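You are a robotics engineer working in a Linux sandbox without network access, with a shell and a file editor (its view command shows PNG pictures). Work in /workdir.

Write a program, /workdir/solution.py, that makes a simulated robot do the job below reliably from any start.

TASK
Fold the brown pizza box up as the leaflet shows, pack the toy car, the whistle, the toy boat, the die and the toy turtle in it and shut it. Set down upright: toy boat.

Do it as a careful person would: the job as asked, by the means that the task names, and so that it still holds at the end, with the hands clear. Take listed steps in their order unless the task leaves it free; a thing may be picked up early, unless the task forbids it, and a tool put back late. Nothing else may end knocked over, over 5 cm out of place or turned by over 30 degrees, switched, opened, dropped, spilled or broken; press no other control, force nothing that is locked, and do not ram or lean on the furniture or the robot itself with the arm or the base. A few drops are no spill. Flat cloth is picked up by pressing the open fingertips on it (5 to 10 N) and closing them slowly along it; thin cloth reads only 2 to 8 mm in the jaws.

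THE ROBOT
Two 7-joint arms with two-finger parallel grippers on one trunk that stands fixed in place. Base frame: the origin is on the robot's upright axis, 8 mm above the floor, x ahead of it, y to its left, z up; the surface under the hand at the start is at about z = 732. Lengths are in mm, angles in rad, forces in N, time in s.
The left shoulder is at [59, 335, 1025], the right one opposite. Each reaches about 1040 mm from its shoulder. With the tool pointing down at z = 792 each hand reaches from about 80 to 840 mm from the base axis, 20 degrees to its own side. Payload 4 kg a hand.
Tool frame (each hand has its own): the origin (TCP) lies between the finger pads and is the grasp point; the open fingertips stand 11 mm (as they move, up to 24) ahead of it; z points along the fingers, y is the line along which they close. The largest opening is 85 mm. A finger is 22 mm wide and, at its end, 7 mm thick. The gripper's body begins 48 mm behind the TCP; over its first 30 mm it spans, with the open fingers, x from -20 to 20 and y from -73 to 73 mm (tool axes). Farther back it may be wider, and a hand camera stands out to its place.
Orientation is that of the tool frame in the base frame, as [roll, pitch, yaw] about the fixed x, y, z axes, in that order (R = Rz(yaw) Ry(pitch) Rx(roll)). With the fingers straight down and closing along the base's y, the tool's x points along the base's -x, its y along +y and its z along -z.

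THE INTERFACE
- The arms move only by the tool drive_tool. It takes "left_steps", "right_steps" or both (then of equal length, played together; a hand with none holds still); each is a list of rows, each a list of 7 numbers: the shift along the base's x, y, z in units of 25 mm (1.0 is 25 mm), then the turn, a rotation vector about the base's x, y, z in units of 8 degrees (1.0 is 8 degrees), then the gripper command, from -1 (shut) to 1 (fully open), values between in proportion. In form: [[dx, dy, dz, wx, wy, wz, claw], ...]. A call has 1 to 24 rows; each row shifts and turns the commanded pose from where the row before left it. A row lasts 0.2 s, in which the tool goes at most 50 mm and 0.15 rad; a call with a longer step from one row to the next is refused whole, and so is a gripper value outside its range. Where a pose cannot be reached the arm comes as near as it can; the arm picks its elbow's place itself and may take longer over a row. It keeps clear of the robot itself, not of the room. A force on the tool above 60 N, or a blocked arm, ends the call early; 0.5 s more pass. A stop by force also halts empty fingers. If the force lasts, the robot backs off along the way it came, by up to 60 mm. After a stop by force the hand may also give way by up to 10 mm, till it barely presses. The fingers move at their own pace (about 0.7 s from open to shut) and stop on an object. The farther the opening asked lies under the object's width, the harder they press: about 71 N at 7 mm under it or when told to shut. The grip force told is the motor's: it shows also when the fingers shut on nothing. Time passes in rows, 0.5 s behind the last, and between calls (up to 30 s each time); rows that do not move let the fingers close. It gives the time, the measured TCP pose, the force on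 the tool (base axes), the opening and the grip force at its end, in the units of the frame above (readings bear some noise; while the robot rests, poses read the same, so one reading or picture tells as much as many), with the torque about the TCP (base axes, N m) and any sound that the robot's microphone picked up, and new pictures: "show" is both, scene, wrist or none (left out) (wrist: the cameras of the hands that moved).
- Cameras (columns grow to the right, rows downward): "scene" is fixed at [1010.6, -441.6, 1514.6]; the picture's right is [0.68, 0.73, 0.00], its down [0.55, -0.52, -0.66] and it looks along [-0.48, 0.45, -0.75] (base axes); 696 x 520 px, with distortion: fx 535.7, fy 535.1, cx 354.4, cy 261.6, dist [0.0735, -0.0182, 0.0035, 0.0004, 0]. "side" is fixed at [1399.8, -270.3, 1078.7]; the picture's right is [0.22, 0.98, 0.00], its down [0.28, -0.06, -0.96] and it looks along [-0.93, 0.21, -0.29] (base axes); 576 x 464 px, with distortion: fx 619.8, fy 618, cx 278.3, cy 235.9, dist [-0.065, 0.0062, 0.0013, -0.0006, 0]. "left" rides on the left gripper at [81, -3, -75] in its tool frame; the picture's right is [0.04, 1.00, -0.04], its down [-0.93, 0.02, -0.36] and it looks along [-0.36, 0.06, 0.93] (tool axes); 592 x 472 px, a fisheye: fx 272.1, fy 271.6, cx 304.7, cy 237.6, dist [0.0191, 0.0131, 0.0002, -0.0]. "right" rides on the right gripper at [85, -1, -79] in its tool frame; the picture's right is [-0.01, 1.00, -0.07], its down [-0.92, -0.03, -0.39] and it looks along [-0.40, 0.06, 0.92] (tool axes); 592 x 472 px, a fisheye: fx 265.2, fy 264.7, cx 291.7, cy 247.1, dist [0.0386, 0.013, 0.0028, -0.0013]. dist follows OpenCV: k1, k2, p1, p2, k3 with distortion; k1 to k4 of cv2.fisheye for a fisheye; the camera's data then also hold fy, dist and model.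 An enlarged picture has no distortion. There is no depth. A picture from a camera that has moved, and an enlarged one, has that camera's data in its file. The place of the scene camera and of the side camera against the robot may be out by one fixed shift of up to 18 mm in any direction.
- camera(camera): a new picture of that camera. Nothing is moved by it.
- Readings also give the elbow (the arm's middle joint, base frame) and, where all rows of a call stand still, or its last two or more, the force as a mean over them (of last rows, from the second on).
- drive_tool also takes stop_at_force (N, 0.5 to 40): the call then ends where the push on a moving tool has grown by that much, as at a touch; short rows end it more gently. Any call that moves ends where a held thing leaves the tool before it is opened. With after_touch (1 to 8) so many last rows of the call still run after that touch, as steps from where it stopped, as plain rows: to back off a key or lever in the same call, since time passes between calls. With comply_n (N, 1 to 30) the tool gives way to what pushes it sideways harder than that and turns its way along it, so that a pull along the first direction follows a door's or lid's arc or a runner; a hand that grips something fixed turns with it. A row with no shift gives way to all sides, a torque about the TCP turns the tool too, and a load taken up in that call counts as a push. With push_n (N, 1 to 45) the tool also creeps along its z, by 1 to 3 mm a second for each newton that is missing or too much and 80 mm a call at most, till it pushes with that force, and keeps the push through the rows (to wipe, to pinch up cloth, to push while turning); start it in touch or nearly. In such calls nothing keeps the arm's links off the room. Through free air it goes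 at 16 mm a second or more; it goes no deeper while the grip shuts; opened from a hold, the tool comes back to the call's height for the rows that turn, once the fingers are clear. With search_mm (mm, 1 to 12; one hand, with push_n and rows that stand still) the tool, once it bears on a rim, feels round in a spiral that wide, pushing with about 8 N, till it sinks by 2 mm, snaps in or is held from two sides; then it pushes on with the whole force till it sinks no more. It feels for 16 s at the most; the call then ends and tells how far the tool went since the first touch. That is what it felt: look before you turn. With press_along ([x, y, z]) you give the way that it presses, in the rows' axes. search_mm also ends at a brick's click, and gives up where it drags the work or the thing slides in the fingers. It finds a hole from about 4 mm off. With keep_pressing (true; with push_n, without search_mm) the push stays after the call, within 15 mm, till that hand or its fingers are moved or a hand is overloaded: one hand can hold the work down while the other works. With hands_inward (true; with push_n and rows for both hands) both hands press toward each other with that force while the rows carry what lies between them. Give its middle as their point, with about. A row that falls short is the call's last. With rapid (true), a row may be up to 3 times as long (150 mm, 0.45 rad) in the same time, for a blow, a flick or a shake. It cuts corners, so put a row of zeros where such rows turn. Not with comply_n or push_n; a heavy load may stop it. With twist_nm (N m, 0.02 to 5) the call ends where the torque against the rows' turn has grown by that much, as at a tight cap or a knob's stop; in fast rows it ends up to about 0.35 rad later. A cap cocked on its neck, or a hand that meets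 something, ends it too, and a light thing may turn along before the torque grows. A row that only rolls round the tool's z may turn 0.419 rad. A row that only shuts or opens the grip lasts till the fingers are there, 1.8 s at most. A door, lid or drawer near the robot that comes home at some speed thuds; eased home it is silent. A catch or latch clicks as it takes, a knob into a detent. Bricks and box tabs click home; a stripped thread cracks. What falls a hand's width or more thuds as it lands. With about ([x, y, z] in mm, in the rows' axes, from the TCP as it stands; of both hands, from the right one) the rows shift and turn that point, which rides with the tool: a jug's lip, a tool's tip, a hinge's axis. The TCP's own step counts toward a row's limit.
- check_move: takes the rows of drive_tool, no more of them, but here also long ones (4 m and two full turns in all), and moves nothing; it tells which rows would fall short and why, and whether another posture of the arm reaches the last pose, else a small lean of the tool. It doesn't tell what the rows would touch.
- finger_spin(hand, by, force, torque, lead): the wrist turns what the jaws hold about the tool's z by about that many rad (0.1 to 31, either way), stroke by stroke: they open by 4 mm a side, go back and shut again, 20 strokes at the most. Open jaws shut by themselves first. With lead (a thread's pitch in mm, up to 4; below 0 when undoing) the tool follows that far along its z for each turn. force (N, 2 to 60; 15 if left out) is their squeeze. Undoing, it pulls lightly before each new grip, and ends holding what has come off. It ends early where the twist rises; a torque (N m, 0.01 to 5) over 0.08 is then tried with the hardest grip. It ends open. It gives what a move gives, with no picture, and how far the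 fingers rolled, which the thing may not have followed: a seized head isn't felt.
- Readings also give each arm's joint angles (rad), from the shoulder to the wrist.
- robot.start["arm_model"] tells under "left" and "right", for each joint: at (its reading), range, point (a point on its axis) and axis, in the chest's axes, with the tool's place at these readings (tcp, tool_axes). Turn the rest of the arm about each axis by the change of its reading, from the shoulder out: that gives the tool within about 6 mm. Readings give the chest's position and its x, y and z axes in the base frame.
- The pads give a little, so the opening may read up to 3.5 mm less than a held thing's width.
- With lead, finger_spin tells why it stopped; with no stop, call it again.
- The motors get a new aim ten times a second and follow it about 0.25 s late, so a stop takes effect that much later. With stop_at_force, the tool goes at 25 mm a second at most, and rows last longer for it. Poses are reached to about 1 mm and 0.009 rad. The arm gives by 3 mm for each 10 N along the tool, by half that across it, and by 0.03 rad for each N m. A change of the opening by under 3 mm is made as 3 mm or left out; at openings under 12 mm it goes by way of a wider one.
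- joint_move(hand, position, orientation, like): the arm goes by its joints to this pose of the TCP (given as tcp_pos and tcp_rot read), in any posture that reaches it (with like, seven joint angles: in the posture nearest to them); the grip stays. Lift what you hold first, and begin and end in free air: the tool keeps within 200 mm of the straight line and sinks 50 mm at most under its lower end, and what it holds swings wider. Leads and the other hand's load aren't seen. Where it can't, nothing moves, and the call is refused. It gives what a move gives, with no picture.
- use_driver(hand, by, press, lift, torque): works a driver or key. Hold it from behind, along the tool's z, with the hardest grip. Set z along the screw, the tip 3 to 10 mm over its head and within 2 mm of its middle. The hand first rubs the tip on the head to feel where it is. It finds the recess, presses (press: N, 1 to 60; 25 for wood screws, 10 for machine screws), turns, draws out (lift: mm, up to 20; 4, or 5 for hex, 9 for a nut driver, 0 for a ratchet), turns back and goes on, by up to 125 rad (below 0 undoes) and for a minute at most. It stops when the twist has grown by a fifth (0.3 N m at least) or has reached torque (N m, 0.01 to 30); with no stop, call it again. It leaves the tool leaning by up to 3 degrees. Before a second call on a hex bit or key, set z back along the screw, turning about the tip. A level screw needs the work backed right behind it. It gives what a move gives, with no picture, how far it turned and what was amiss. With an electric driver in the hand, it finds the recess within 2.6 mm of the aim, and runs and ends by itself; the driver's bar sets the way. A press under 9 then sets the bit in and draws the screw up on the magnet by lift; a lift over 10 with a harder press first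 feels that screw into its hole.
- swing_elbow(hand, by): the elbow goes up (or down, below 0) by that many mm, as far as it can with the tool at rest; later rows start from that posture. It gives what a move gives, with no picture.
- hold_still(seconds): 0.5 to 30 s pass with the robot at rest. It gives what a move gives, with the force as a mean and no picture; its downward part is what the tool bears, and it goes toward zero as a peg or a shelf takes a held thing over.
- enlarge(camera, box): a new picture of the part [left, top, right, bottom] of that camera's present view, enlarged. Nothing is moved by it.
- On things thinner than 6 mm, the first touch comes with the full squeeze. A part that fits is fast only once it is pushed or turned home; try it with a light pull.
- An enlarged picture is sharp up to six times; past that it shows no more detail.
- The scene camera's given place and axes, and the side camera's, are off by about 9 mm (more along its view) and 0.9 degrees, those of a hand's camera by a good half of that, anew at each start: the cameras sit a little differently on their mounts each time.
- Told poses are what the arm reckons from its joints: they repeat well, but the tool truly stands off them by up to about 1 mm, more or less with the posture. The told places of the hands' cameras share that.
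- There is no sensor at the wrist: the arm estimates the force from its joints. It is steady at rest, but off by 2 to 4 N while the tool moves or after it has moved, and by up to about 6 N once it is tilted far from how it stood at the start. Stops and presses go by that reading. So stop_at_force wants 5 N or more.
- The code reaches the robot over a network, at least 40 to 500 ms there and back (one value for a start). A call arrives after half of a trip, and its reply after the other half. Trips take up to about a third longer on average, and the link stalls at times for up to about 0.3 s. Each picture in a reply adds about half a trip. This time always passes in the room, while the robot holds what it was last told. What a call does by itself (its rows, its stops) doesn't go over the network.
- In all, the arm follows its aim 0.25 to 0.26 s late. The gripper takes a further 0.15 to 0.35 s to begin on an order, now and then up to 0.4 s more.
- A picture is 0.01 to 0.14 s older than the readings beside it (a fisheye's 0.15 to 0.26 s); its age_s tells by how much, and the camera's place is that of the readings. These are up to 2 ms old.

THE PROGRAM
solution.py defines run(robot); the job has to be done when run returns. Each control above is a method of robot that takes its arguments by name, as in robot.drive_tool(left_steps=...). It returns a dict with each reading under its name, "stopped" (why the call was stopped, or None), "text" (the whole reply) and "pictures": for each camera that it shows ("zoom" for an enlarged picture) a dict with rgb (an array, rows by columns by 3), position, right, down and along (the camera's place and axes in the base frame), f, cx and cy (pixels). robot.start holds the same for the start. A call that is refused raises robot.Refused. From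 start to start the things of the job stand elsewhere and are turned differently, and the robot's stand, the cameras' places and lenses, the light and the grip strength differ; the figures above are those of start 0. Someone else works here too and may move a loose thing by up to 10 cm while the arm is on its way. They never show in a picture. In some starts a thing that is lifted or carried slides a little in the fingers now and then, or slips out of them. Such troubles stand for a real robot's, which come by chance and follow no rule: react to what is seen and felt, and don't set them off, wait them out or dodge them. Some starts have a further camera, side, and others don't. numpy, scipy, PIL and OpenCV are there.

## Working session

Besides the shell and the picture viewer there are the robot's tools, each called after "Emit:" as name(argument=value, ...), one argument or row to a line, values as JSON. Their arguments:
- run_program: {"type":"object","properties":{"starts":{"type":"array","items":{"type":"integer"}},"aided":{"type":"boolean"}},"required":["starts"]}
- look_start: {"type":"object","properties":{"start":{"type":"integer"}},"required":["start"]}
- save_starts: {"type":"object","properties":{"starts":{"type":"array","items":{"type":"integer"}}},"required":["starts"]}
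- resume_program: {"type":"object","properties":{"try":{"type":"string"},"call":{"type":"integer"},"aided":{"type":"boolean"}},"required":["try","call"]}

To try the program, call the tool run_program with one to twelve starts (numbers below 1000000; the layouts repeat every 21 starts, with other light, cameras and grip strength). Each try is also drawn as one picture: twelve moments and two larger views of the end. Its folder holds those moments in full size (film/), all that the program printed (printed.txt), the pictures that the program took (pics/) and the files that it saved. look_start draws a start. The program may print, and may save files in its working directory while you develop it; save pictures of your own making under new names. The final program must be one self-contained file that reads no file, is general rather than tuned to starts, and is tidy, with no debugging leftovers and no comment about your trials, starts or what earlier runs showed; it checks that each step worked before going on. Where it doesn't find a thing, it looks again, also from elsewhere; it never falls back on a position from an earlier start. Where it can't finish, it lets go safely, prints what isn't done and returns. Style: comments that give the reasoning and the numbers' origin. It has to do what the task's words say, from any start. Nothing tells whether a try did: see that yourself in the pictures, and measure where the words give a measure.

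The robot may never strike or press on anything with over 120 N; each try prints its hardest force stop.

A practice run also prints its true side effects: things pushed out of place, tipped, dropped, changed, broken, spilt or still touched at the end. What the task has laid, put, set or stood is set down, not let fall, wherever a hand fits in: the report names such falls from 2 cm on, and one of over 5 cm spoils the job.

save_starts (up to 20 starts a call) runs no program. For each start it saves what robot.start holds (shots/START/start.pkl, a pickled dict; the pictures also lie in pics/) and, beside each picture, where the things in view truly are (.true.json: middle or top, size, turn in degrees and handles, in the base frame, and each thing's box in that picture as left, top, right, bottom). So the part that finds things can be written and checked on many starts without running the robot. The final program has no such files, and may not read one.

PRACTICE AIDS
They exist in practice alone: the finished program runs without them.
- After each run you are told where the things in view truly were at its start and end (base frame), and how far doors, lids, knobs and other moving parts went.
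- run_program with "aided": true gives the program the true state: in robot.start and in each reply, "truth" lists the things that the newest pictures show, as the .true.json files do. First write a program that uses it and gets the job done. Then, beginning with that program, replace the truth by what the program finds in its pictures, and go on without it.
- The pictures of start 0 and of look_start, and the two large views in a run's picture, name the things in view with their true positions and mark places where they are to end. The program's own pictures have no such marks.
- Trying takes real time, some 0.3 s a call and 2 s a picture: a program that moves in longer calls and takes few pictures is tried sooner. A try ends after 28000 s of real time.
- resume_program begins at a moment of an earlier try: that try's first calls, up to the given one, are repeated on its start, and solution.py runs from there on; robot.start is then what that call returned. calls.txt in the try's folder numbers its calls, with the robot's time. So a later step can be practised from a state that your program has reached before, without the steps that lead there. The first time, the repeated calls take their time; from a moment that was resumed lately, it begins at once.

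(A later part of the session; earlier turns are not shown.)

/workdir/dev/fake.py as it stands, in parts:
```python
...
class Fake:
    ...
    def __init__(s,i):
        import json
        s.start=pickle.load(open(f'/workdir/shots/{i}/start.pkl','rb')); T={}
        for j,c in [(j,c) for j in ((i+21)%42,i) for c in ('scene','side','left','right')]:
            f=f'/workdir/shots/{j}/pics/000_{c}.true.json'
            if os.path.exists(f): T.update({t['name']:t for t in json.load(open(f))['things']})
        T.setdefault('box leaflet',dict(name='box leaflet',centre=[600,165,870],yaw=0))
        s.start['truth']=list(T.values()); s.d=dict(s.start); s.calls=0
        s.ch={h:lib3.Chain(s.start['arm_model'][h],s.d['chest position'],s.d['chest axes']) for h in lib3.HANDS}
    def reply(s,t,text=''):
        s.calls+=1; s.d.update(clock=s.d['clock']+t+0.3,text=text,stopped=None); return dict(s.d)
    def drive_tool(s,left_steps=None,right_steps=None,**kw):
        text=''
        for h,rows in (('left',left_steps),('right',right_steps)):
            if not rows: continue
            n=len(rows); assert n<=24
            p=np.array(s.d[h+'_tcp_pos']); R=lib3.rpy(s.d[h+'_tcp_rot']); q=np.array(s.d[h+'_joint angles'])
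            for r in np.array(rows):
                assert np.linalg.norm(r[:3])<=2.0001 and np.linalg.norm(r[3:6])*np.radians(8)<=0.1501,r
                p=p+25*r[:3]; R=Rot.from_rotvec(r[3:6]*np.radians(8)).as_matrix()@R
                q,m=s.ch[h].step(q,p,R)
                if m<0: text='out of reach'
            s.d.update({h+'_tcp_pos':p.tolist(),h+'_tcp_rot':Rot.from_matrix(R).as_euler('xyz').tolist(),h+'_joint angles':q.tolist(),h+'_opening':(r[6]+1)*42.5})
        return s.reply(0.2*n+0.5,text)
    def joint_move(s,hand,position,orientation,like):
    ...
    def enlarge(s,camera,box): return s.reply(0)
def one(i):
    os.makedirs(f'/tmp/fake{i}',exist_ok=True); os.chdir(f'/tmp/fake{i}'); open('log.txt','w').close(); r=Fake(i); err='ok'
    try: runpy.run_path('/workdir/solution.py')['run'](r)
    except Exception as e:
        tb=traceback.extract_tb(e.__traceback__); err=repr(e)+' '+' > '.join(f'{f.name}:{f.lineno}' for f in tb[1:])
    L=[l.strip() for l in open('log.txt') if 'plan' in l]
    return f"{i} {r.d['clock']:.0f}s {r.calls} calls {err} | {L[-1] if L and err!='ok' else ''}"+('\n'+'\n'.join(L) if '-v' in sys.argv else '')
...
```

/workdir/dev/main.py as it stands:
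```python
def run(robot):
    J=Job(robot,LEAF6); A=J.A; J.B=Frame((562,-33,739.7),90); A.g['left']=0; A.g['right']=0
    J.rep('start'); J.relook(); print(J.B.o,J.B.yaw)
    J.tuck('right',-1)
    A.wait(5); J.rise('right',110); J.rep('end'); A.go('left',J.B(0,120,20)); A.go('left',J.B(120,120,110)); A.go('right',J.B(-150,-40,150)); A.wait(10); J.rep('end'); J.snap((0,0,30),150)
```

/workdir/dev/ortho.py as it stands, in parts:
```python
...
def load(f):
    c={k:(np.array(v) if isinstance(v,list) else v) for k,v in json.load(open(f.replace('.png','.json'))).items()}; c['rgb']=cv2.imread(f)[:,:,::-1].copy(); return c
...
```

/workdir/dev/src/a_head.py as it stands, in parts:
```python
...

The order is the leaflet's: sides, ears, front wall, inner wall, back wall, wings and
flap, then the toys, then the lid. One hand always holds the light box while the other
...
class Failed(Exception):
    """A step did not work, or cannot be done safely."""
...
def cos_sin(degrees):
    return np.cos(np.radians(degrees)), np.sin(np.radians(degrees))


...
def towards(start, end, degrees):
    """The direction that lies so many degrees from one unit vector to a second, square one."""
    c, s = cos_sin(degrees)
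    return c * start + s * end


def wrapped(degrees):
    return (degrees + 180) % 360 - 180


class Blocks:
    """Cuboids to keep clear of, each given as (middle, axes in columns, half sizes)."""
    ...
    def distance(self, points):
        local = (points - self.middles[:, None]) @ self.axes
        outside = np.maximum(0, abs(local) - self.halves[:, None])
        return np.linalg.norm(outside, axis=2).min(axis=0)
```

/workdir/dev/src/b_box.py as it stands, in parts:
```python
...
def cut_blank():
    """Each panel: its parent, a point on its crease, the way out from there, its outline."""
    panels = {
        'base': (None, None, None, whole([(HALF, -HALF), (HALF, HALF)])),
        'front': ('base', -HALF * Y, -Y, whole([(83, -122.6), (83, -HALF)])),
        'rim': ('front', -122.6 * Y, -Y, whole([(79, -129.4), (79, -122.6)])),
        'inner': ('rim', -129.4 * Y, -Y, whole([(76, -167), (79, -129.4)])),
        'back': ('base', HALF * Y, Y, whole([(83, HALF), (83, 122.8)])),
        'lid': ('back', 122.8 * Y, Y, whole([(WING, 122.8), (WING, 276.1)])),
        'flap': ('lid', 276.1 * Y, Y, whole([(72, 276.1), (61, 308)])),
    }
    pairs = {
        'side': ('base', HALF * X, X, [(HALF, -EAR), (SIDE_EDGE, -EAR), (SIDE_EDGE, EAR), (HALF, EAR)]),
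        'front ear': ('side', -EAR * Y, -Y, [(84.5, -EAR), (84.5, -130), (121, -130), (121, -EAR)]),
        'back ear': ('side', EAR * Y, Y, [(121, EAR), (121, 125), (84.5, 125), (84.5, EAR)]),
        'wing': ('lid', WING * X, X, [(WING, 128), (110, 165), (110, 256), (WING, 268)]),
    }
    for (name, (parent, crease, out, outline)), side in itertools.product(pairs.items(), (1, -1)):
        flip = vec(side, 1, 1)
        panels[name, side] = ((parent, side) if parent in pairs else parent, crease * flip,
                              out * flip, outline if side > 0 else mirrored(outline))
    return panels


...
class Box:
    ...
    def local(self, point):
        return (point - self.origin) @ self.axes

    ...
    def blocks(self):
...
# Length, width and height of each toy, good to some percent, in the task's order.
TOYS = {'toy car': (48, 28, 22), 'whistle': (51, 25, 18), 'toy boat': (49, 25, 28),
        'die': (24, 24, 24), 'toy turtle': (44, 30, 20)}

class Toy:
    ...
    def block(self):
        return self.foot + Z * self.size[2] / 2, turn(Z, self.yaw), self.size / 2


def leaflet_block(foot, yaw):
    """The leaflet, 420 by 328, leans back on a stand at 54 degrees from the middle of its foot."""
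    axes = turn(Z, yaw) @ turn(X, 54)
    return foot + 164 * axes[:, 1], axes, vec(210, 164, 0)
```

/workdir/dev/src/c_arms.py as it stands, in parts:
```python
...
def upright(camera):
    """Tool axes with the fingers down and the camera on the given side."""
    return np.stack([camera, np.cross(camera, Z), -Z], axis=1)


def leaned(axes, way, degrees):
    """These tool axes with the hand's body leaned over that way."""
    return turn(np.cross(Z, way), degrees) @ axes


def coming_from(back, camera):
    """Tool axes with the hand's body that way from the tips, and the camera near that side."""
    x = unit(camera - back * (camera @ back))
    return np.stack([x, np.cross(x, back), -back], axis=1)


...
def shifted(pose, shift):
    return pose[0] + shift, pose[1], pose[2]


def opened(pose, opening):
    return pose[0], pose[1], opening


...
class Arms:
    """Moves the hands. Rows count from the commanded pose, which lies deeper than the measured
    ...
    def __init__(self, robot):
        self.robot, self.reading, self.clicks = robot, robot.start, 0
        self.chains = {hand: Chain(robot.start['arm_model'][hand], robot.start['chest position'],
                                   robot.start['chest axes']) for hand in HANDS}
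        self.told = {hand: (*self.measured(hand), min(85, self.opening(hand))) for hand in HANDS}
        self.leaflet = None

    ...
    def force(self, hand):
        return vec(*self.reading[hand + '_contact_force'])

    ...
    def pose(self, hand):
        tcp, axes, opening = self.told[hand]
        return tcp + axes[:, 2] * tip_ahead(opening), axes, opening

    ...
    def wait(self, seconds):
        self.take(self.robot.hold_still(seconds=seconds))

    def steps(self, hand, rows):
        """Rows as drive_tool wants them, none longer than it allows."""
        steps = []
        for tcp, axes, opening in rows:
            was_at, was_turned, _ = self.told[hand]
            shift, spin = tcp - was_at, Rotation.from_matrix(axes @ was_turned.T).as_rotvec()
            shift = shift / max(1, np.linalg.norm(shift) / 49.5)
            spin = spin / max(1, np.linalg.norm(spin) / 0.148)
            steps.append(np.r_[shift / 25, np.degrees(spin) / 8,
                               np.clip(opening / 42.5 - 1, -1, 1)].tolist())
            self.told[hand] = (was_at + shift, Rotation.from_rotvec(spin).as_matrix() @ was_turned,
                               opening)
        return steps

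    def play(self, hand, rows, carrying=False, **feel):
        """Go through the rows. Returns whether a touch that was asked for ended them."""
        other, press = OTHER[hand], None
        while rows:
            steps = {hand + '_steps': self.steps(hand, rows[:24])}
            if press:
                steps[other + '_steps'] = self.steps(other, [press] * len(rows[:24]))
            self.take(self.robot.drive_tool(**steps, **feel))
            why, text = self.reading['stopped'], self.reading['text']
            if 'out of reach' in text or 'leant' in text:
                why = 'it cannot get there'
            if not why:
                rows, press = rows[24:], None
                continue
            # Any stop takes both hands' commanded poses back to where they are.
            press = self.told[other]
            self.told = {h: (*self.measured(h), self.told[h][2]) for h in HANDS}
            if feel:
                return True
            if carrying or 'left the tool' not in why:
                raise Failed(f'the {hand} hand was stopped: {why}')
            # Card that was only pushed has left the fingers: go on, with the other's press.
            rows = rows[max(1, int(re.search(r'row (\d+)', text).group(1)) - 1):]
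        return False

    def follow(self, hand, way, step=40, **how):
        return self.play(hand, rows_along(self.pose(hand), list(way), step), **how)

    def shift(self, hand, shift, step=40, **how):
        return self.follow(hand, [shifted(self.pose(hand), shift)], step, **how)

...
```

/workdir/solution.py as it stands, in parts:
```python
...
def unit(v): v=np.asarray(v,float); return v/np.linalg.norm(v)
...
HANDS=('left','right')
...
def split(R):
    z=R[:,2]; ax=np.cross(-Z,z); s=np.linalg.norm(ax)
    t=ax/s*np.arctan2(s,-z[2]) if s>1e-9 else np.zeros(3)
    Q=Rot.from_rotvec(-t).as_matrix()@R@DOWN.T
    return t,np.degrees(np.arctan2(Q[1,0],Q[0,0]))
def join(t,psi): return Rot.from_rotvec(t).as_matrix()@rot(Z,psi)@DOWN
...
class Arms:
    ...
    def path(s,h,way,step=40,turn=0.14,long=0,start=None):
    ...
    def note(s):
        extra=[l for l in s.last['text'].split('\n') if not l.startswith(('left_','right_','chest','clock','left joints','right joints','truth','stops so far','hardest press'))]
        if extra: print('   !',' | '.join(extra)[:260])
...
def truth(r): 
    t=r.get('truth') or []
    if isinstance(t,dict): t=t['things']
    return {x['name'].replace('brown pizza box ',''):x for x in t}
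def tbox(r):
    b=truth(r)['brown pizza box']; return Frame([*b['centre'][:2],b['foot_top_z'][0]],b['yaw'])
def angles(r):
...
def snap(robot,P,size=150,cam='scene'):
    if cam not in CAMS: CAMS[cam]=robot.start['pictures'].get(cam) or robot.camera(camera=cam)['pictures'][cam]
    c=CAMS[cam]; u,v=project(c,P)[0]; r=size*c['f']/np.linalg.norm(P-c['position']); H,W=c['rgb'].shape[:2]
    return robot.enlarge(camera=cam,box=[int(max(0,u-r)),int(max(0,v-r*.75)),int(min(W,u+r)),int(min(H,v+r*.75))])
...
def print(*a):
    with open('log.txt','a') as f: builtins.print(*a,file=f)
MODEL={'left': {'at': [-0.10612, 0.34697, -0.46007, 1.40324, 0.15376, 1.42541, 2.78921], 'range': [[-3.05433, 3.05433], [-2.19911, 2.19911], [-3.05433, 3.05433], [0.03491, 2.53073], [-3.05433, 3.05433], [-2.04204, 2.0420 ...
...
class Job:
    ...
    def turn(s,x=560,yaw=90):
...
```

```bash
cd /workdir/dev/src && cat > e_job.py <<'E'
# ---------------------------------------------------------------------------------------
# The job. A step writes its route as a function of what is free to choose (mostly how the
# hand leans), and the arm model picks from the choices.

FINGER = 11   # half a finger's width: its narrow faces lie so far from the tool's axis


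class Job:
    def __init__(self, robot):
        self.arms = Arms(robot)
        self.eyes = Eyes(robot, self.arms)

    @property
    def box(self):
        return self.eyes.box

    def own_side(self, hand):
        """The sign of the box's x on this hand's side, and the way out there."""
        side = 1 if (self.box.x[1] > 0) == (hand == 'left') else -1
        return side, side * self.box.x

    def near(self):
        """The way along the box that leads towards the robot."""
        return -self.box.y * np.sign(self.box.y[0])

    def things(self, but=None):
        """What a hand keeps clear of. The table counts as 6 mm lower and the box's base not at
        all, since the fingers have to come near them."""
        table = self.box(0, 0, -56), np.eye(3), vec(2000, 2000, 50)
        toys = [toy.block() for name, toy in self.eyes.toys.items() if name != but]
        return Blocks([table] + self.box.blocks()[1:] + toys)

    def start(self, hand, route, *choices):
        """Go to the start of the best route among all combinations of the choices."""
        routes = itertools.starmap(route, itertools.product(*choices))
        return self.arms.prepare(hand, routes, self.things())

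    def hover(self, hand, tip, cameras):
        """Wait at a place with the fingers shut and down, or leaned as far as the reach wants."""
        home = unit((self.arms.chains[hand].shoulder - tip) * (1, 1, 0))
        self.start(hand, lambda lean, camera: [[(tip, leaned(upright(camera), home, lean), 0)]],
                   (0, 12, 24, 36, 48), cameras)

    def stand_aside(self, hand):
        side, out = self.own_side(hand)
        self.hover(hand, self.box(side * 165, 0, 130) + 40 * self.near(), [out])

    def park(self, hand):
        """Leave the table to the other hand. The left one waits above the leaflet's top."""
        if hand == 'left':
            self.hover(hand, vec(400, self.box.origin[1] + 360, self.box.origin[2] + 320), [Y, X])
        else:
            self.hover(hand, vec(450, self.box.origin[1] - 330, self.box.origin[2] + 250), [-Y, X])

    def let_go(self, hand, opening=30):
        """Open the fingers, then draw them straight back."""
        if opening:
            self.arms.grip(hand, opening)
        self.arms.shift(hand, -70 * self.arms.pose(hand)[1][:, 2], step=20)

    def pinch(self, hand, thinnest, thickest, what):
        """Shut the fingers and see that something of the right thickness is between them."""
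        if not thinnest < self.arms.grip(hand, 0) < thickest:
            raise Failed(f'the {hand} hand did not get hold of {what}')

    # --- Finding the work ---------------------------------------------------------------

    def survey(self):
        """Find blank, leaflet and toys, and learn how the cameras sit on their mounts: a hand
        turned half round sees the blank off by as much the other way."""
        arms, eyes = self.arms, self.eyes
        eyes.first_look()
        arms.leaflet = Blocks([eyes.leaflet])
        for hand in HANDS:
            arms.shift(hand, Z * max(0, self.box.origin[2] + 300 - arms.tip(hand)[2]))
        self.park('left')
        side, out = self.own_side('right')
        for way in (-1, 1):
            self.hover('right', self.box(-way * side * 55, 20, 190) + way * 40 * self.near(), [way * out])
            eyes.keep_view('right')
        eyes.calibrate()
        self.hover('right', self.box(0, 0, 22), [out])
        if not arms.follow('right', [(self.box(0, 0, -14), upright(out), 0)], 4, stop_at_force=6):
            raise Failed('the table is not where the pictures show it')
        table = arms.tip('right')[2] - CARD
        self.let_go('right', 0)
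        self.stand_aside('right')
        self.hover('left', self.box(-side * 50, 0, 190) + 50 * self.near(), [-out])
        eyes.keep_view('left')
        eyes.calibrate(table)

    # --- Sides and ears -----------------------------------------------------------------

    def press_base(self, hand, x, depth):
        """Pin the base to the table with the shut fingers, leaning out of the other hand's way.
        The arm is a spring of about 1.7 N/mm, so the depth asked for sets the force; pressed
        down it also pushes away from the robot, by a quarter of that."""
        box, (side, out) = self.box, self.own_side(hand)

        def route(lean):
            axes = leaned(leaned(upright(out), out, 25), self.near(), lean)
            return [[(box(side * x, 0, z), axes, 0) for z in (70, 12)],
                    [(box(side * x, 0, 6 - depth) - X * depth / 4, axes, 0)]]

        down, press = self.start(hand, route, (0, 10, 20))
        self.arms.follow(hand, down[1:])
        self.arms.follow(hand, press, step=6)
        if self.arms.force(hand)[2] < depth / 2:
            raise Failed(f'the {hand} hand does not bear on the base')

    def hold_side(self, hand):
        """Take hold of a standing side, with the camera away from the front wall if it can be."""
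        box, (side, _) = self.box, self.own_side(hand)

        def route(camera, lean):
            axes = leaned(upright(camera * box.y), self.near(), lean)
            return [[(box(side * (HALF + 2), 20, 70), axes, 36)], [(box(side * HALF, 20, 14), axes, 36)]]

        _, down = self.start(hand, route, (1, -1), (0, 12, 24))
        self.arms.follow(hand, down, step=15)
        self.pinch(hand, 1, 6, 'the side')

    def carried(self, pose, origin, yaw, pitch=0, pivot=0):
        """The pose of a hand that holds the box, once it has taken the box to that place and
        raised the lid's end by the pitch, about the line y = pivot."""
        goal = Box(origin, yaw)
        tip, axes = goal(*self.box.local(pose[0])), goal.axes @ self.box.axes.T @ pose[1]
        tilt, middle = turn(goal.x, pitch), goal(0, pivot, 0)
        return middle + tilt @ (tip - middle), tilt @ axes, 0

    def places_beside(self, hand, box):
        """Where along a flat side the upright hand reaches, with no toy under its fingers."""
        side, _ = self.own_side(hand)
        toys = Blocks([self.eyes.leaflet] + [toy.block() for toy in self.eyes.toys.values()])
        places = []
        for y in (0, 20, -20, 40, -40):
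            fingers = np.array([box(side * (SIDE_EDGE + x), y + along, 5)
                                for x in (5, 16, 27, 34) for along in (-28, -14, 0, 14, 28)])
            wrist = box(side * (SIDE_EDGE + 5), y, 333)
            if toys.distance(fingers).min() > 5 and np.linalg.norm(
                    wrist - self.arms.chains[hand].shoulder) < 715:
                places.append(y)
        return places

    def make_room(self):
        """If the left side has no free place, slide the blank by its right side as little as
        will give one. It goes no farther right than where that side lay, to stay on the table."""
        box = self.box
        if self.places_beside('left', box):
            return
        toys = np.array([toy.foot for toy in self.eyes.toys.values()])
        room = np.minimum(32, Blocks(box.blocks()).distance(toys) - 1)
        moves = itertools.product((0, -25, -50, -75, 25), (0, -12, -24, -36), (0, 8, -8, 16, -16))
        for x, y, spin in sorted(moves, key=lambda move: np.linalg.norm(vec(*move) * (1, 2, 3))):
            way = [Box(box.origin + vec(x, y, 0) * part, box.yaw + spin * part, box.folds)
                   for part in (0.5, 1, 1.2)]
            if all(self.places_beside('left', there) for there in way[1:]) and all(
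                    (Blocks(there.blocks()).distance(toys) > room).all() for there in way):
                break
        else:
            raise Failed('there is no room beside the left side')
        self.hold_side('right')
        grip = self.arms.pose('right')
        self.arms.follow('right', [self.carried(grip, there.origin, there.yaw) for there in way],
                         step=10, carrying=True)
        self.eyes.box = way[-1]
        self.let_go('right')
        self.eyes.look()

    def fold_side(self, hand, top):
        """Raise a flat side from the table and bend it over to the top angle.

        No finger fits under card that lies flat. So the narrow faces of both open fingers are
        pressed on its cut edge, 13 mm deep (about 20 N), and one of them rises with the edge by
        friction. 7 mm up, the other one slips under it, and from there on nothing can slide off.
        """
        box, (side, out), gap = self.box, self.own_side(hand), 40

        def route(y):
            def on_edge(x_first, z_first, x_second, z_second):
                apart = (x_first - x_second) * out + (z_first - z_second) * Z
                across = unit(apart + np.sqrt((gap + 4) ** 2 - apart @ apart) * upright(out)[:, 1])
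                camera = unit(np.cross(Z, across))
                middle = box(side * (SIDE_EDGE + (x_first + x_second) / 2), y, (z_first + z_second) / 2)
                return middle + FINGER * camera, np.stack([camera, across, np.cross(camera, across)], 1), gap

            def on_face(fold, opening=gap):
                c, s = cos_sin(fold)
                axes = leaned(upright(out), out, np.clip((fold - 60) / 3, 0, 20))
                touch = box(side * (HALF + 28 * c + 1.5 * s), y, 1.5 + 28 * s - 1.5 * c)
                return touch + FINGER * axes[:, 0], axes, opening

            back = [on_face(fold, gap + 6) for fold in (top, 120, 90)]
            return [[on_edge(5, 55, 11, 55), on_edge(5, 8, 11, 8)],
                    [on_edge(5, -2, 11, -2), on_edge(-13, -2, -7, -2)],
                    [on_edge(-13, 7, -7, 0), on_edge(-13, 7, -13, 0), on_edge(-7, 7, -13, 0)],
                    [on_edge(-9, 13, -15, 13), on_edge(-19, 18, -19, 18)],
                    [on_face(fold) for fold in np.linspace(75, top, 8)],
                    back + [shifted(back[-1], 25 * out + z * Z) for z in (12, 45)]]

        down, press, pry, under, over, away = self.start(hand, route, self.places_beside(hand, box))
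        for way, step in ((down[1:], 40), (press, 4), (pry, 2), (under, 3), (over, 6)):
            self.arms.follow(hand, way, step)
        self.arms.wait(10)   # a crease that is held bent springs back some 12 degrees less
        self.arms.follow(hand, away, step=15)
        self.eyes.look({('side', side): 86})

    def fold_ear(self, hand, end, top):
        """Sweep an ear round its crease with the shut fingers, 36 mm out from it."""
        box, (side, out) = self.box, self.own_side(hand)
        name = ('back ear' if end > 0 else 'front ear'), side
        up, inward = towards(out, Z, 82), towards(Z, -out, 82)

        def route(lean):
            axes = leaned(leaned(upright(out), out, 10), unit(self.near() + out), lean)

            def on_ear(fold):
                along, face = towards(end * box.y, inward, fold), towards(-inward, end * box.y, fold)
                finger = abs(face @ axes[:, :2]) @ (FINGER, 7.5) + max(0, 25 * face @ axes[:, 2])
                return box(side * HALF, end * EAR, 1.5) + 14 * up + 36 * along + (1.5 + finger) * face, axes, 0

            first = on_ear(min(-30, box.folds[name] - 14))
            return [[shifted(first, 55 * up)],
                    [first] + [on_ear(fold) for fold in np.linspace(0, top, 12)],
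                    [on_ear(fold) for fold in (130, 105, 80, 55)] + [shifted(on_ear(55), 55 * up)]]

        _, sweep, away = self.start(hand, route, (0, 8, 16, 24))
        self.arms.follow(hand, sweep, step=20)
        self.arms.wait(3 if end > 0 else 1)
        self.arms.follow(hand, away, step=30)
        box.folds[name] = 86

    def square_side(self, hand):
        """Folding its ears pulls a side open by some degrees; a push to square takes that back."""
        box, (side, out) = self.box, self.own_side(hand)

        def route(lean):
            axes = leaned(upright(out), self.near(), lean)
            return [[(box(side * x, -50, z), axes, 0)
                     for x, z in ((115, 70), (115, 25), (92, 25), (115, 25), (115, 70))]]

        way, = self.start(hand, route, (0, 10, 20))
        self.arms.follow(hand, way[1:], step=20)

    def fold_sides_and_ears(self):
        self.press_base('left', 15, 16)
        self.fold_side('right', 161)
        self.let_go('left', 0)
        self.stand_aside('left')
        self.eyes.find_toys()
        self.make_room()
        self.press_base('right', 15, 16)
        self.fold_side('left', 155)
        for hand in HANDS:
            self.let_go('right', 0)
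            self.stand_aside(hand)
            self.press_base(OTHER[hand], 45, 8)
            self.fold_ear(hand, 1, 160)
            self.fold_ear(hand, -1, 155)
            if hand == 'right':
                self.square_side(hand)
            self.eyes.look()
        self.let_go('left', 0)

    # --- The front wall -----------------------------------------------------------------

    def fold_front(self):
        """Raise the front wall, roll the inner wall over the ears and press its tabs home.

        The left hand holds its side and tips the blank up on the lid's end, so that the right
        fingers, leaned to make a ramp, get under the front panel. They push it upright and its
        upper half over; then they open astride the wall and pinch the two layers together. The
        pinch is low, as the tabs jam on the base if the inner wall is pushed near its top.
        """
        arms, hand = self.arms, 'right'
        self.hold_side('left')
        self.eyes.look({('side', self.own_side('left')[0]): 90})
        box, (side, out), grip = self.box, self.own_side(hand), arms.pose('left')

        def on_inner(fold, reach=26):
            """y and z of a point on the inner wall's face. Three quarters of its fold are at
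            the rim's first crease, till that is square."""
            (rim_c, rim_s), (c, s) = cos_sin(min(90, 0.75 * fold)), cos_sin(fold)
            return vec(-HALF + RIM * rim_s + reach * s - 1.5 * c, 1.5 + WALL + RIM * rim_c + reach * c + 1.5 * s)

        def finger_at(y, z, opening=0, lean=0):
            """The pose with the inner finger's tip there."""
            c, s = cos_sin(lean)
            return (box(side * 35, y - c * opening / 2, z + s * opening / 2),
                    leaned(upright(out), box.y, lean), opening)

        def route(skew):
            way = towards(out, self.near(), skew)
            lean = 6 * (skew > 20 and self.near() @ box.y > 0)

            def ramp(x, y, z):
                return box(side * x, y, z) - self.near() * 20 * cos_sin(skew)[1], leaned(upright(way), way, 45), 0

            lifting = [ramp(66, -HALF - 9 - 75 * c, max(12, 72 * s - 25.5))
                       for c, s in map(cos_sin, range(38, 87, 8))]
            rolling = [on_inner(fold, np.interp(fold, (105, 150), (26, 31))) for fold in range(105, 151, 5)]
            return [[ramp(115, -155, 70), ramp(105, -155, 12)],
                    [ramp(66, -155, 12)],
                    lifting + [ramp(66, -98, 74), finger_at(*on_inner(0) - (11, 2), 0, lean)],
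                    [finger_at(*on_inner(fold) - (7.5, 2), 0, lean) for fold in (20, 40, 60)]
                    + [finger_at(*on_inner(80), 0, 6)]
                    + [finger_at(*on_inner(100), opening, 12) for opening in range(0, 45, 4)]
                    + [finger_at(*on_inner(100), 44, tilt) for tilt in (6, 0, -6)],
                    [finger_at(y, z, y + 83.5, -6 * (i < 2)) for i, (y, z) in enumerate(rolling)]
                    + [finger_at(opening - 83, 8, opening) for opening in (28, 24, 20, 16, 12)]]

        down, under, up, over, together = self.start(hand, route, (0, 15, -15, 30, -25, 45))
        arms.follow(hand, down[1:])
        tipped = [self.carried(grip, box.origin, box.yaw, -pitch, 308) for pitch in np.arange(0, 8, 1.5)]
        arms.follow('left', tipped[1:], carrying=True)
        arms.follow(hand, under, step=10)
        arms.follow('left', tipped[-2::-1], carrying=True)
        arms.clicks = 0
        for way, step in ((up, 10), (over, 5), (together, 4)):
            arms.follow(hand, way, step)
        arms.follow(hand, [finger_at(FRONT, 8)])
        self.pinch(hand, 7, 12, 'both layers of the front wall')
        self.let_go(hand)
        box.folds.update(front=90, rim=84, inner=96)
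        arms.follow(hand, [finger_at(FRONT, 78), finger_at(FRONT, 52)])
        arms.follow(hand, [finger_at(FRONT, 35)], step=4)
        self.let_go(hand, 0)
        self.let_go('left')
        self.eyes.look()

    # --- Back wall, flap and wings ------------------------------------------------------

    def along_lid(self, rise):
        return towards(self.box.y, Z, rise)

    def under_lid(self, hand, rise, lean, camera, reach=130, opening=85):
        """The pose that bears the straight lid, risen so far, on one finger under its wing's
        edge. The other finger is then in front of it, ready to pinch."""
        side, out = self.own_side(hand)
        (c, s), (lean_c, lean_s) = cos_sin(rise), cos_sin(lean)
        x = np.interp(lean, (25, 35), (106, 100))
        below = ((110 - x) * lean_c + FINGER) / lean_s
        return (self.box(side * x, HALF + reach * c + 1.5 * s - opening / 2, 1.5 + reach * s - below),
                leaned(upright(camera * out), out, lean), opening)

    def lifting_legs(self, hand, first, lean, camera):
        """Legs that come in beside the lid, go under it where it has risen to the first angle,
        and raise it upright. A low lid is taken farther out, to stay above the toys."""
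        out = self.own_side(hand)[1]
        up = [self.under_lid(hand, rise, lean, camera, np.interp(rise, (30, 70), (160, 130)))
              for rise in np.linspace(first, 92, 10)]
        return [[shifted(up[0], 28 * out + z * Z) for z in (60, 0)], up[:1], up[1:]]

    def hold_front(self, hand, x, leans, cameras):
        """Take hold of the front wall, leaning out of the other hand's way."""
        box, (side, out) = self.box, self.own_side(hand)

        def route(lean, camera):
            axes = leaned(upright(camera * out), out, lean)
            return [[(box(side * x, FRONT, z), axes, 36)] for z in (80, 10 + lean / 2)]

        _, down = self.start(hand, route, leans, cameras)
        self.arms.follow(hand, down, step=20)
        self.pinch(hand, 7, 12, 'the front wall')

    def work_place(self):
        """Where to stand the box for the rest: near where it is and clear of the toys, far enough
        out for the arms to work on the lid, and near enough to reach the front wall."""
        box = self.box
        toys = np.array([toy.foot for toy in self.eyes.toys.values()])
        shoulder = self.arms.chains['right'].shoulder
        best = min(600, shoulder[0] - 120 + np.sqrt(700 ** 2 - (box.origin[1] - shoulder[1] - 130) ** 2))

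        def cost(place):
            gaps = np.linalg.norm(np.maximum(0, abs(toys - place)[:, :2] - 83), axis=1)
            return (abs(place[0] - best) + abs(place[1] - box.origin[1] + 10) / 2
                    + 5 * np.maximum(0, 55 - gaps).sum())

        return min((vec(best + x, box.origin[1] + y, box.origin[2])
                    for x in range(-60, 11, 10) for y in (0, -10, -20, -30)), key=cost)

    def turn_round(self):
        """Lift the box by its front wall and turn its lid towards the robot: the arms do not
        reach over a lid that stands on the far side. It turns clockwise, away from the leaflet,
        with the lid tipped up to clear the toys. Returns the way that sets it down."""
        box, place = self.box, self.work_place()
        spin = (90 - box.yaw + 270) % 360 - 270

        def route(lean, camera):
            axes = leaned(upright(camera * box.x), -box.x, lean)
            grip = box(-25, FRONT, 20), axes, 36

            def at(part, lift):
                return self.carried(grip, box.origin + (place - box.origin) * part + 30 * lift * Z,
                                    box.yaw + spin * part, 8 * lift, -HALF)

            return [[shifted(grip, 60 * Z)], [grip],
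                    [at(0, 0.3), at(0, 0.7)] + [at(part, 1) for part in np.linspace(0, 1, 3 + int(abs(spin) / 7))],
                    [at(1, lift) for lift in (0.7, 0.4, 0.2, 0.1, 0)]]

        _, down, around, set_down = self.start('right', route, (22, 14), (-1, 1))
        self.arms.follow('right', down, step=20)
        self.pinch('right', 7, 12, 'the front wall')
        self.arms.follow('right', around, step=20, carrying=True)
        self.eyes.box = Box(place, 90, dict(box.folds, back=25))
        return set_down

    def fold_flap(self, hand, set_down=None):
        """Raise the lid, which folds the back wall; then pinch the flap and twist it over. The
        lid is lowered meanwhile, so that the wrist need not turn so far."""
        arms, box, (side, out) = self.arms, self.box, self.own_side(hand)

        def route(lean, lowest, camera):
            def on_flap(rise, fold, opening=0):
                along = self.along_lid(rise + fold)
                return (box(side * 25, HALF, 1.5) + (WALL + LID) * self.along_lid(rise) + 15 * along,
                        coming_from(towards(along, out, 20), camera * out), opening)

            legs = self.lifting_legs(hand, 25 if set_down else 30, lean, camera)
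            axes = legs[1][0][1]
            onto = ([self.under_lid(hand, 90, lean, camera, opening=gap) for gap in (70, 55, 40, 30, 20)]
                    + [(box(side * x, HALF - 8.5, z), axes, 20) for x, z in ((90, 160), (62, 188), (48, 206))]
                    + [shifted(on_flap(90, 0, gap), -box.y * (gap - 3) / 2) for gap in (20, 12, 6)])
            free = on_flap(50, 70, 50)
            return legs + [onto, [on_flap(90, 0)],
                           [on_flap(90 + (lowest - 90) * part, 125 * part) for part in np.linspace(0.07, 1, 14)],
                           [on_flap(lowest + (50 - lowest) * part ** 2, 125 - 55 * part) for part in np.linspace(0.2, 1, 6)]
                           + [free, free, shifted(free, -50 * free[1][:, 2])]]

        beside, under, up, onto, grip, twist, away = self.start(hand, route, (38, 31, 25), (40, 30, 20), (-1, 1))
        arms.follow(hand, beside[1:])
        arms.follow(hand, under, step=10)
        if set_down:
            arms.follow(OTHER[hand], set_down, carrying=True)
        arms.follow(hand, up, step=15)
        arms.follow(hand, onto + grip, step=12)
        self.pinch(hand, 1, 6, 'the flap')
        arms.follow(hand, twist, step=15)
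        arms.wait(10)
        arms.follow(hand, away, step=20)
        self.eyes.look({'back': 42, 'flap': 72})

    def twist_wing(self, hand):
        """Raise the lid, pinch a wing and twist it in. The finger inside stops it near 120
        degrees, which leaves it about half folded."""
        arms, box, (side, out) = self.arms, self.box, self.own_side(hand)

        def route(lean, lowest, camera):
            def on_wing(rise, fold, opening=0):
                along = towards(out, self.along_lid(rise + 90), fold)
                return (box(side * WING, HALF, 1.5) + 122 * self.along_lid(rise) + 19 * along,
                        coming_from(towards(self.along_lid(rise), along, 45), camera * along), opening)

            free = on_wing(52, 58, 30)
            return self.lifting_legs(hand, min(32, box.folds['back'] - 8), lean, camera) + [
                [shifted(on_wing(90, 0, gap), -box.y * (gap - 3) / 2) for gap in (85, 70, 55, 40, 30, 20, 12, 6)],
                [on_wing(90, 0)],
                [on_wing(90 + (lowest - 90) * part, 118 * part) for part in np.linspace(0.07, 1, 14)],
                [on_wing(lowest + (52 - lowest) * part, 118 - 60 * part) for part in np.linspace(0.15, 1, 7)]
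                + [free, free, shifted(free, -55 * free[1][:, 2])]]

        beside, under, up, onto, grip, twist, away = self.start(hand, route, (35, 25), (65, 50), (-1, 1))
        for way, step in ((beside[1:], 40), (under, 10), (up, 15), (onto + grip, 12)):
            arms.follow(hand, way, step)
        self.pinch(hand, 1, 6, 'a wing')
        arms.follow(hand, twist, step=15)
        arms.follow(hand, away, step=20)
        self.eyes.look({'back': 48, ('wing', side): 58})

    def pinch_wing(self, hand, top):
        """Raise the lid on one finger and squeeze the half folded wing nearly flat on it with the
        other. Only a wing that then rests square goes inside the side when the lid shuts."""
        box, (side, out) = self.box, self.own_side(hand)

        def route(last_lean, camera):
            def fork(rise, fold):
                (c, s), (rise_c, rise_s) = cos_sin(fold), cos_sin(rise)
                x = np.interp(fold, (50, 120), (60, 54))
                behind = box(side * x, HALF + 2 + 190 * rise_c, (WALL + LID) * rise_s - 36)
                span = out * (WING + 24 * c + 1.5 * s - x) + box.y * (1.5 * c - 24 * s - 2)
                way = side * unit(np.cross(Z, span))
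                axes = leaned(upright(camera * way), way, np.interp(fold, (50, 165), (12, last_lean)))
                return behind + span / 2 + FINGER * camera * axes[:, 0], axes, np.linalg.norm(span)

            up = [fork(rise, 50) for rise in np.linspace(min(40, box.folds['back'] - 4), 90, 8)]
            up = [shifted(up[0], 50 * out + 40 * Z), shifted(up[0], 40 * out)] + up
            squeeze = [fork(90, fold) for fold in np.linspace(60, top, 9)]
            return [up, squeeze, [opened(pose, pose[2] + 4) for pose in (up + squeeze)[::-1]]]

        up, squeeze, away = self.start(hand, route, (35, 25), (1, -1))
        self.arms.follow(hand, up[1:], step=15)
        self.arms.follow(hand, squeeze, step=5)
        self.arms.wait(5)
        self.arms.follow(hand, away, step=20)
        self.eyes.look({('wing', side): 88})

    def fold_lid(self):
        self.park('left')
        self.fold_flap('left', self.turn_round())
        self.twist_wing('left')
        self.pinch_wing('left', 167)
        self.hold_front('left', 50, (25, 15, 35), (1, -1))
        self.let_go('right')
        self.twist_wing('right')
        self.pinch_wing('right', 167)
        self.let_go('left')
        self.eyes.look()

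    # --- Packing ------------------------------------------------------------------------

    def grasps(self, hand, toy):
        """Routes that take a toy, the most upright first. The hand leans about the line it closes
        along, so the pads stay flat on the toy; where that does not bring a far toy within
        reach, it is taken by its ends, or with a little lean to the side."""
        home = unit((self.arms.chains[hand].shoulder - toy.foot) * (1, 1, 0))
        choices = itertools.product((0, 12, -12, 24, -24, 34, -34, 44, -44), (1, 0), (0, 7, 14), (1, -1))
        for lean, across, sideways, camera in sorted(
                choices, key=lambda c: abs(c[0]) + 3 * c[2] + 2 * (toy.size[c[1]] - toy.size[1])):
            closing = turn(Z, toy.yaw)[:, across]
            closing = closing * np.sign(closing @ home)
            along = np.cross(Z, closing)
            axes = leaned(leaned(upright(camera * along), along, lean), closing, sideways)
            opening = toy.size[across] + 20
            height = 3 + FINGER * abs(axes[2, 0]) + (opening / 2 + 5) * abs(axes[2, 1])
            grip = toy.foot + height * Z + 9 * axes[:, 2] * (1, 1, 0), axes, opening
            yield [[shifted(grip, 20 * Z - 45 * axes[:, 2])], [shifted(grip, -18 * axes[:, 2]), grip],
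                   [opened(shifted(grip, way), toy.size[across]) for way in (12 * Z, 50 * Z - 25 * axes[:, 2])]]

    def settings(self, hand, toy, grip, width):
        """Routes that set a held toy down in the box as it stood on the table. The long toys go
        in the corners and the die in the middle. The corners lie 12 mm inside the wings and the
        back wall, and 15 mm behind the flap, which is bent inwards as it goes in."""
        box = self.box
        packed = [box.local(other.foot) for other in self.eyes.toys.values() if other is not toy]
        corners = [(0, 0)] if toy.name == 'die' else itertools.product((1, -1), (1, -1))
        spins = sorted((wrapped(box.yaw + quarter * 90 - toy.yaw) for quarter in range(4)), key=abs)
        for corner, spin in itertools.product(corners, spins):
            half = abs(turn(Z, toy.yaw + spin - box.yaw) @ toy.size)[:2] / 2
            place = vec(0, 7) + corner * (vec(64, 61) - half)
            if all(np.linalg.norm(place - other[:2]) > 35 for other in packed):
                about = turn(Z, spin)
                there = box(*place, CARD + 0.5) + about @ (grip[0] - toy.foot), about @ grip[1], width
                free = opened(there, width + 9)
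                yield [[shifted(there, 62 * Z)], [shifted(there, 12 * Z)], [there], [free, shifted(free, 62 * Z)]]

    def pack_toy(self, name):
        arms, eyes = self.arms, self.eyes
        toy = eyes.toys[name]
        hands = sorted(HANDS, key=lambda h: np.linalg.norm(toy.foot - arms.chains[h].shoulder))
        for hand in hands:
            try:
                self.park(OTHER[hand])
                self.hover(hand, toy.foot + 190 * Z - 70 * X, [X])
                eyes.find_toys(hand)
                toy = eyes.toys[name]
                _, down, up = arms.prepare(hand, self.grasps(hand, toy), self.things(name), touching=False)
                break
            except Failed:
                if hand == hands[-1]:
                    raise
        eyes.find_toys(hand)
        arms.follow(hand, down, step=15)
        self.pinch(hand, 8, 58, 'the ' + name)
        grip, width = (arms.tip(hand), arms.pose(hand)[1]), arms.opening(hand)
        arms.follow(hand, [opened(pose, 0) for pose in up], step=20, carrying=True)
        _, low, there, away = arms.prepare(hand, self.settings(hand, toy, grip, width), self.things(name),
                                           touching=False, carrying=True)
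        arms.follow(hand, low, step=20, carrying=True)
        arms.follow(hand, there, step=4, carrying=True)
        arms.grip(hand, away[0][2])
        arms.follow(hand, away[1:], step=20)
        about = there[0][1] @ grip[1].T
        eyes.toys[name] = Toy(name, there[0][0] - about @ (grip[0] - toy.foot),
                              toy.yaw + np.degrees(np.arctan2(about[1, 0], about[0, 0])))
        eyes.find_toys(hand)

    def pack(self):
        for name in TOYS:
            self.pack_toy(name)

    # --- Shutting -----------------------------------------------------------------------

    def back_up(self, hand):
        """Stand the open fingers behind the back wall: the push on the flap would slide the box."""
        box = self.box

        def route(lean, camera):
            axes = leaned(upright(camera * box.y), box.y, lean)
            return [[(box(0, y, z), axes, 70) for y, z in ((135, 80), (112, 20))], [(box(0, 93, 20), axes, 70)]]

        down, against = self.start(hand, route, (15, 22), (1, -1))
        self.arms.follow(hand, down[1:])
        self.arms.follow(hand, against, step=6)

    def shut_lid(self):
        """Swing the lid over and tuck its flap in.

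        The left hand holds the front wall by its end till the right one has the lid between a
        finger on its top and a finger on the flap: under one finger alone, the box shoots off.
        The flap rests some 20 degrees open and would land on the front wall, so that second
        finger bends it inwards while it goes in.
        """
        arms, hand = self.arms, 'right'
        self.park(hand)
        self.hold_front('left', 52, (40, 34), (1, -1))
        self.eyes.look()
        box, (side, out) = self.box, self.own_side(hand)

        def on_lid(x, slope, reach, above=1.5):
            c, s = cos_sin(slope)
            return box(side * x, HALF - reach * c + above * s, 1.5 + WALL + reach * s + above * c)

        def route(lean, camera):
            def astride(slope, flap, opening=None):
                c, s = cos_sin(flap)
                top = on_lid(10, slope, 92)
                span = on_lid(10, slope, LID + 20 * c + 1.5 * s, 1.5 * c - 20 * s) - top
                opening = np.linalg.norm(span) if opening is None else opening
                axes = coming_from(towards(np.cross(unit(span), box.x), out, 20), camera * out)
                return top + unit(span) * opening / 2 - FINGER * camera * axes[:, 0], axes, opening

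            pusher = leaned(upright(camera * out), out, lean)
            up = [(box(side * 70, HALF + 135 * c + 9, 1.5 + 135 * s - 20 * c), pusher, 0)
                  for c, s in map(cos_sin, np.linspace(28, 90, 7))]
            over = [(on_lid(70, slope, 92, 10), pusher, 0) for slope in np.linspace(80, 25, 7)]
            return [[shifted(up[0], 50 * out + 40 * Z), shifted(up[0], 40 * out)] + up + over[:3],
                    over[3:] + [astride(30, 0, 0), astride(30, 0, 84), astride(30, 60, 84), astride(30, 74)],
                    [astride(slope, 74) for slope in (24, 18)],
                    [astride(18, flap) for flap in (80, 90, 100, 112)] + [astride(slope, 112) for slope in (15, 12, 9)],
                    [astride(slope, flap, 82) for slope, flap in ((9, 50), (6, 20), (0, 0), (-1.5, -3))]]

        up, over, lower, tuck, press = self.start(hand, route, (45, 35), (-1, 1))
        arms.follow(hand, up[1:], step=15)
        arms.follow(hand, over, step=7)
        self.let_go('left', 20)
        arms.follow(hand, lower, step=6)
        box.folds.update(back=90, lid=72)
        self.back_up('left')
        arms.follow(hand, tuck, step=3)
        arms.follow(hand, press, step=3)
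        arms.shift(hand, 60 * Z, step=20)
        arms.shift('left', 20 * box.y, step=10)
        arms.shift('left', 70 * Z)
        box.folds.update(back=88, lid=92, flap=86)
        for hand in HANDS:
            self.park(hand)
        self.eyes.look()


def run(robot):
    job = Job(robot)
    for step in (job.survey, job.fold_sides_and_ears, job.fold_front, job.fold_lid, job.pack, job.shut_lid):
        step()
E
python3 - <<'E'
import re
p='/workdir/dev/src/c_arms.py'; s=open(p).read()
s=s.replace('''    def steps(self, hand, rows):
        """Rows as drive_tool wants them, none longer than it allows."""''','''    def steps(self, hand, rows, carrying=False):
        """Rows as drive_tool wants them, none longer than it allows. A hand that carries is told
        to shut, whatever opening its poses have."""''')
s=s.replace("np.clip(opening / 42.5 - 1, -1, 1)].tolist())","-1 if carrying else np.clip(opening / 42.5 - 1, -1, 1)].tolist())")
s=s.replace("self.steps(hand, rows[:24])}","self.steps(hand, rows[:24], carrying)}")
open(p,'w').write(s)
p='/workdir/dev/src/e_job.py'; s=open(p).read()
s=s.replace("arms.follow(hand, [opened(pose, 0) for pose in up], step=20, carrying=True)","arms.follow(hand, up, step=20, carrying=True)")
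open(p,'w').write(s)
E
cat > /workdir/dev/debug.py <<'E'


# ======================= DEV ONLY =======================
import builtins, sys, pickle, traceback, time
np.set_printoptions(precision=1, suppress=True, linewidth=200)
def log(*a):
    with open('log.txt','a') as f: builtins.print(*a,file=f)
TRUE={'front wall':'front','wall top':'rim','inner wall':'inner','back wall':'back','lid':'lid','lid flap':'flap'}
for _w,_s in (('right',1),('left',-1)):
    for _n in ('side','front ear','back ear','lid wing'): TRUE[_w+' '+_n]=(_n.replace('lid ',''),_s)
def short(k): return k[:2] if isinstance(k,str) else ''.join(w[0] for w in k[0].split())+'+-'[k[1]<0]
def truth(r):
    t=r.get('truth') or []
    if isinstance(t,dict): t=t['things']
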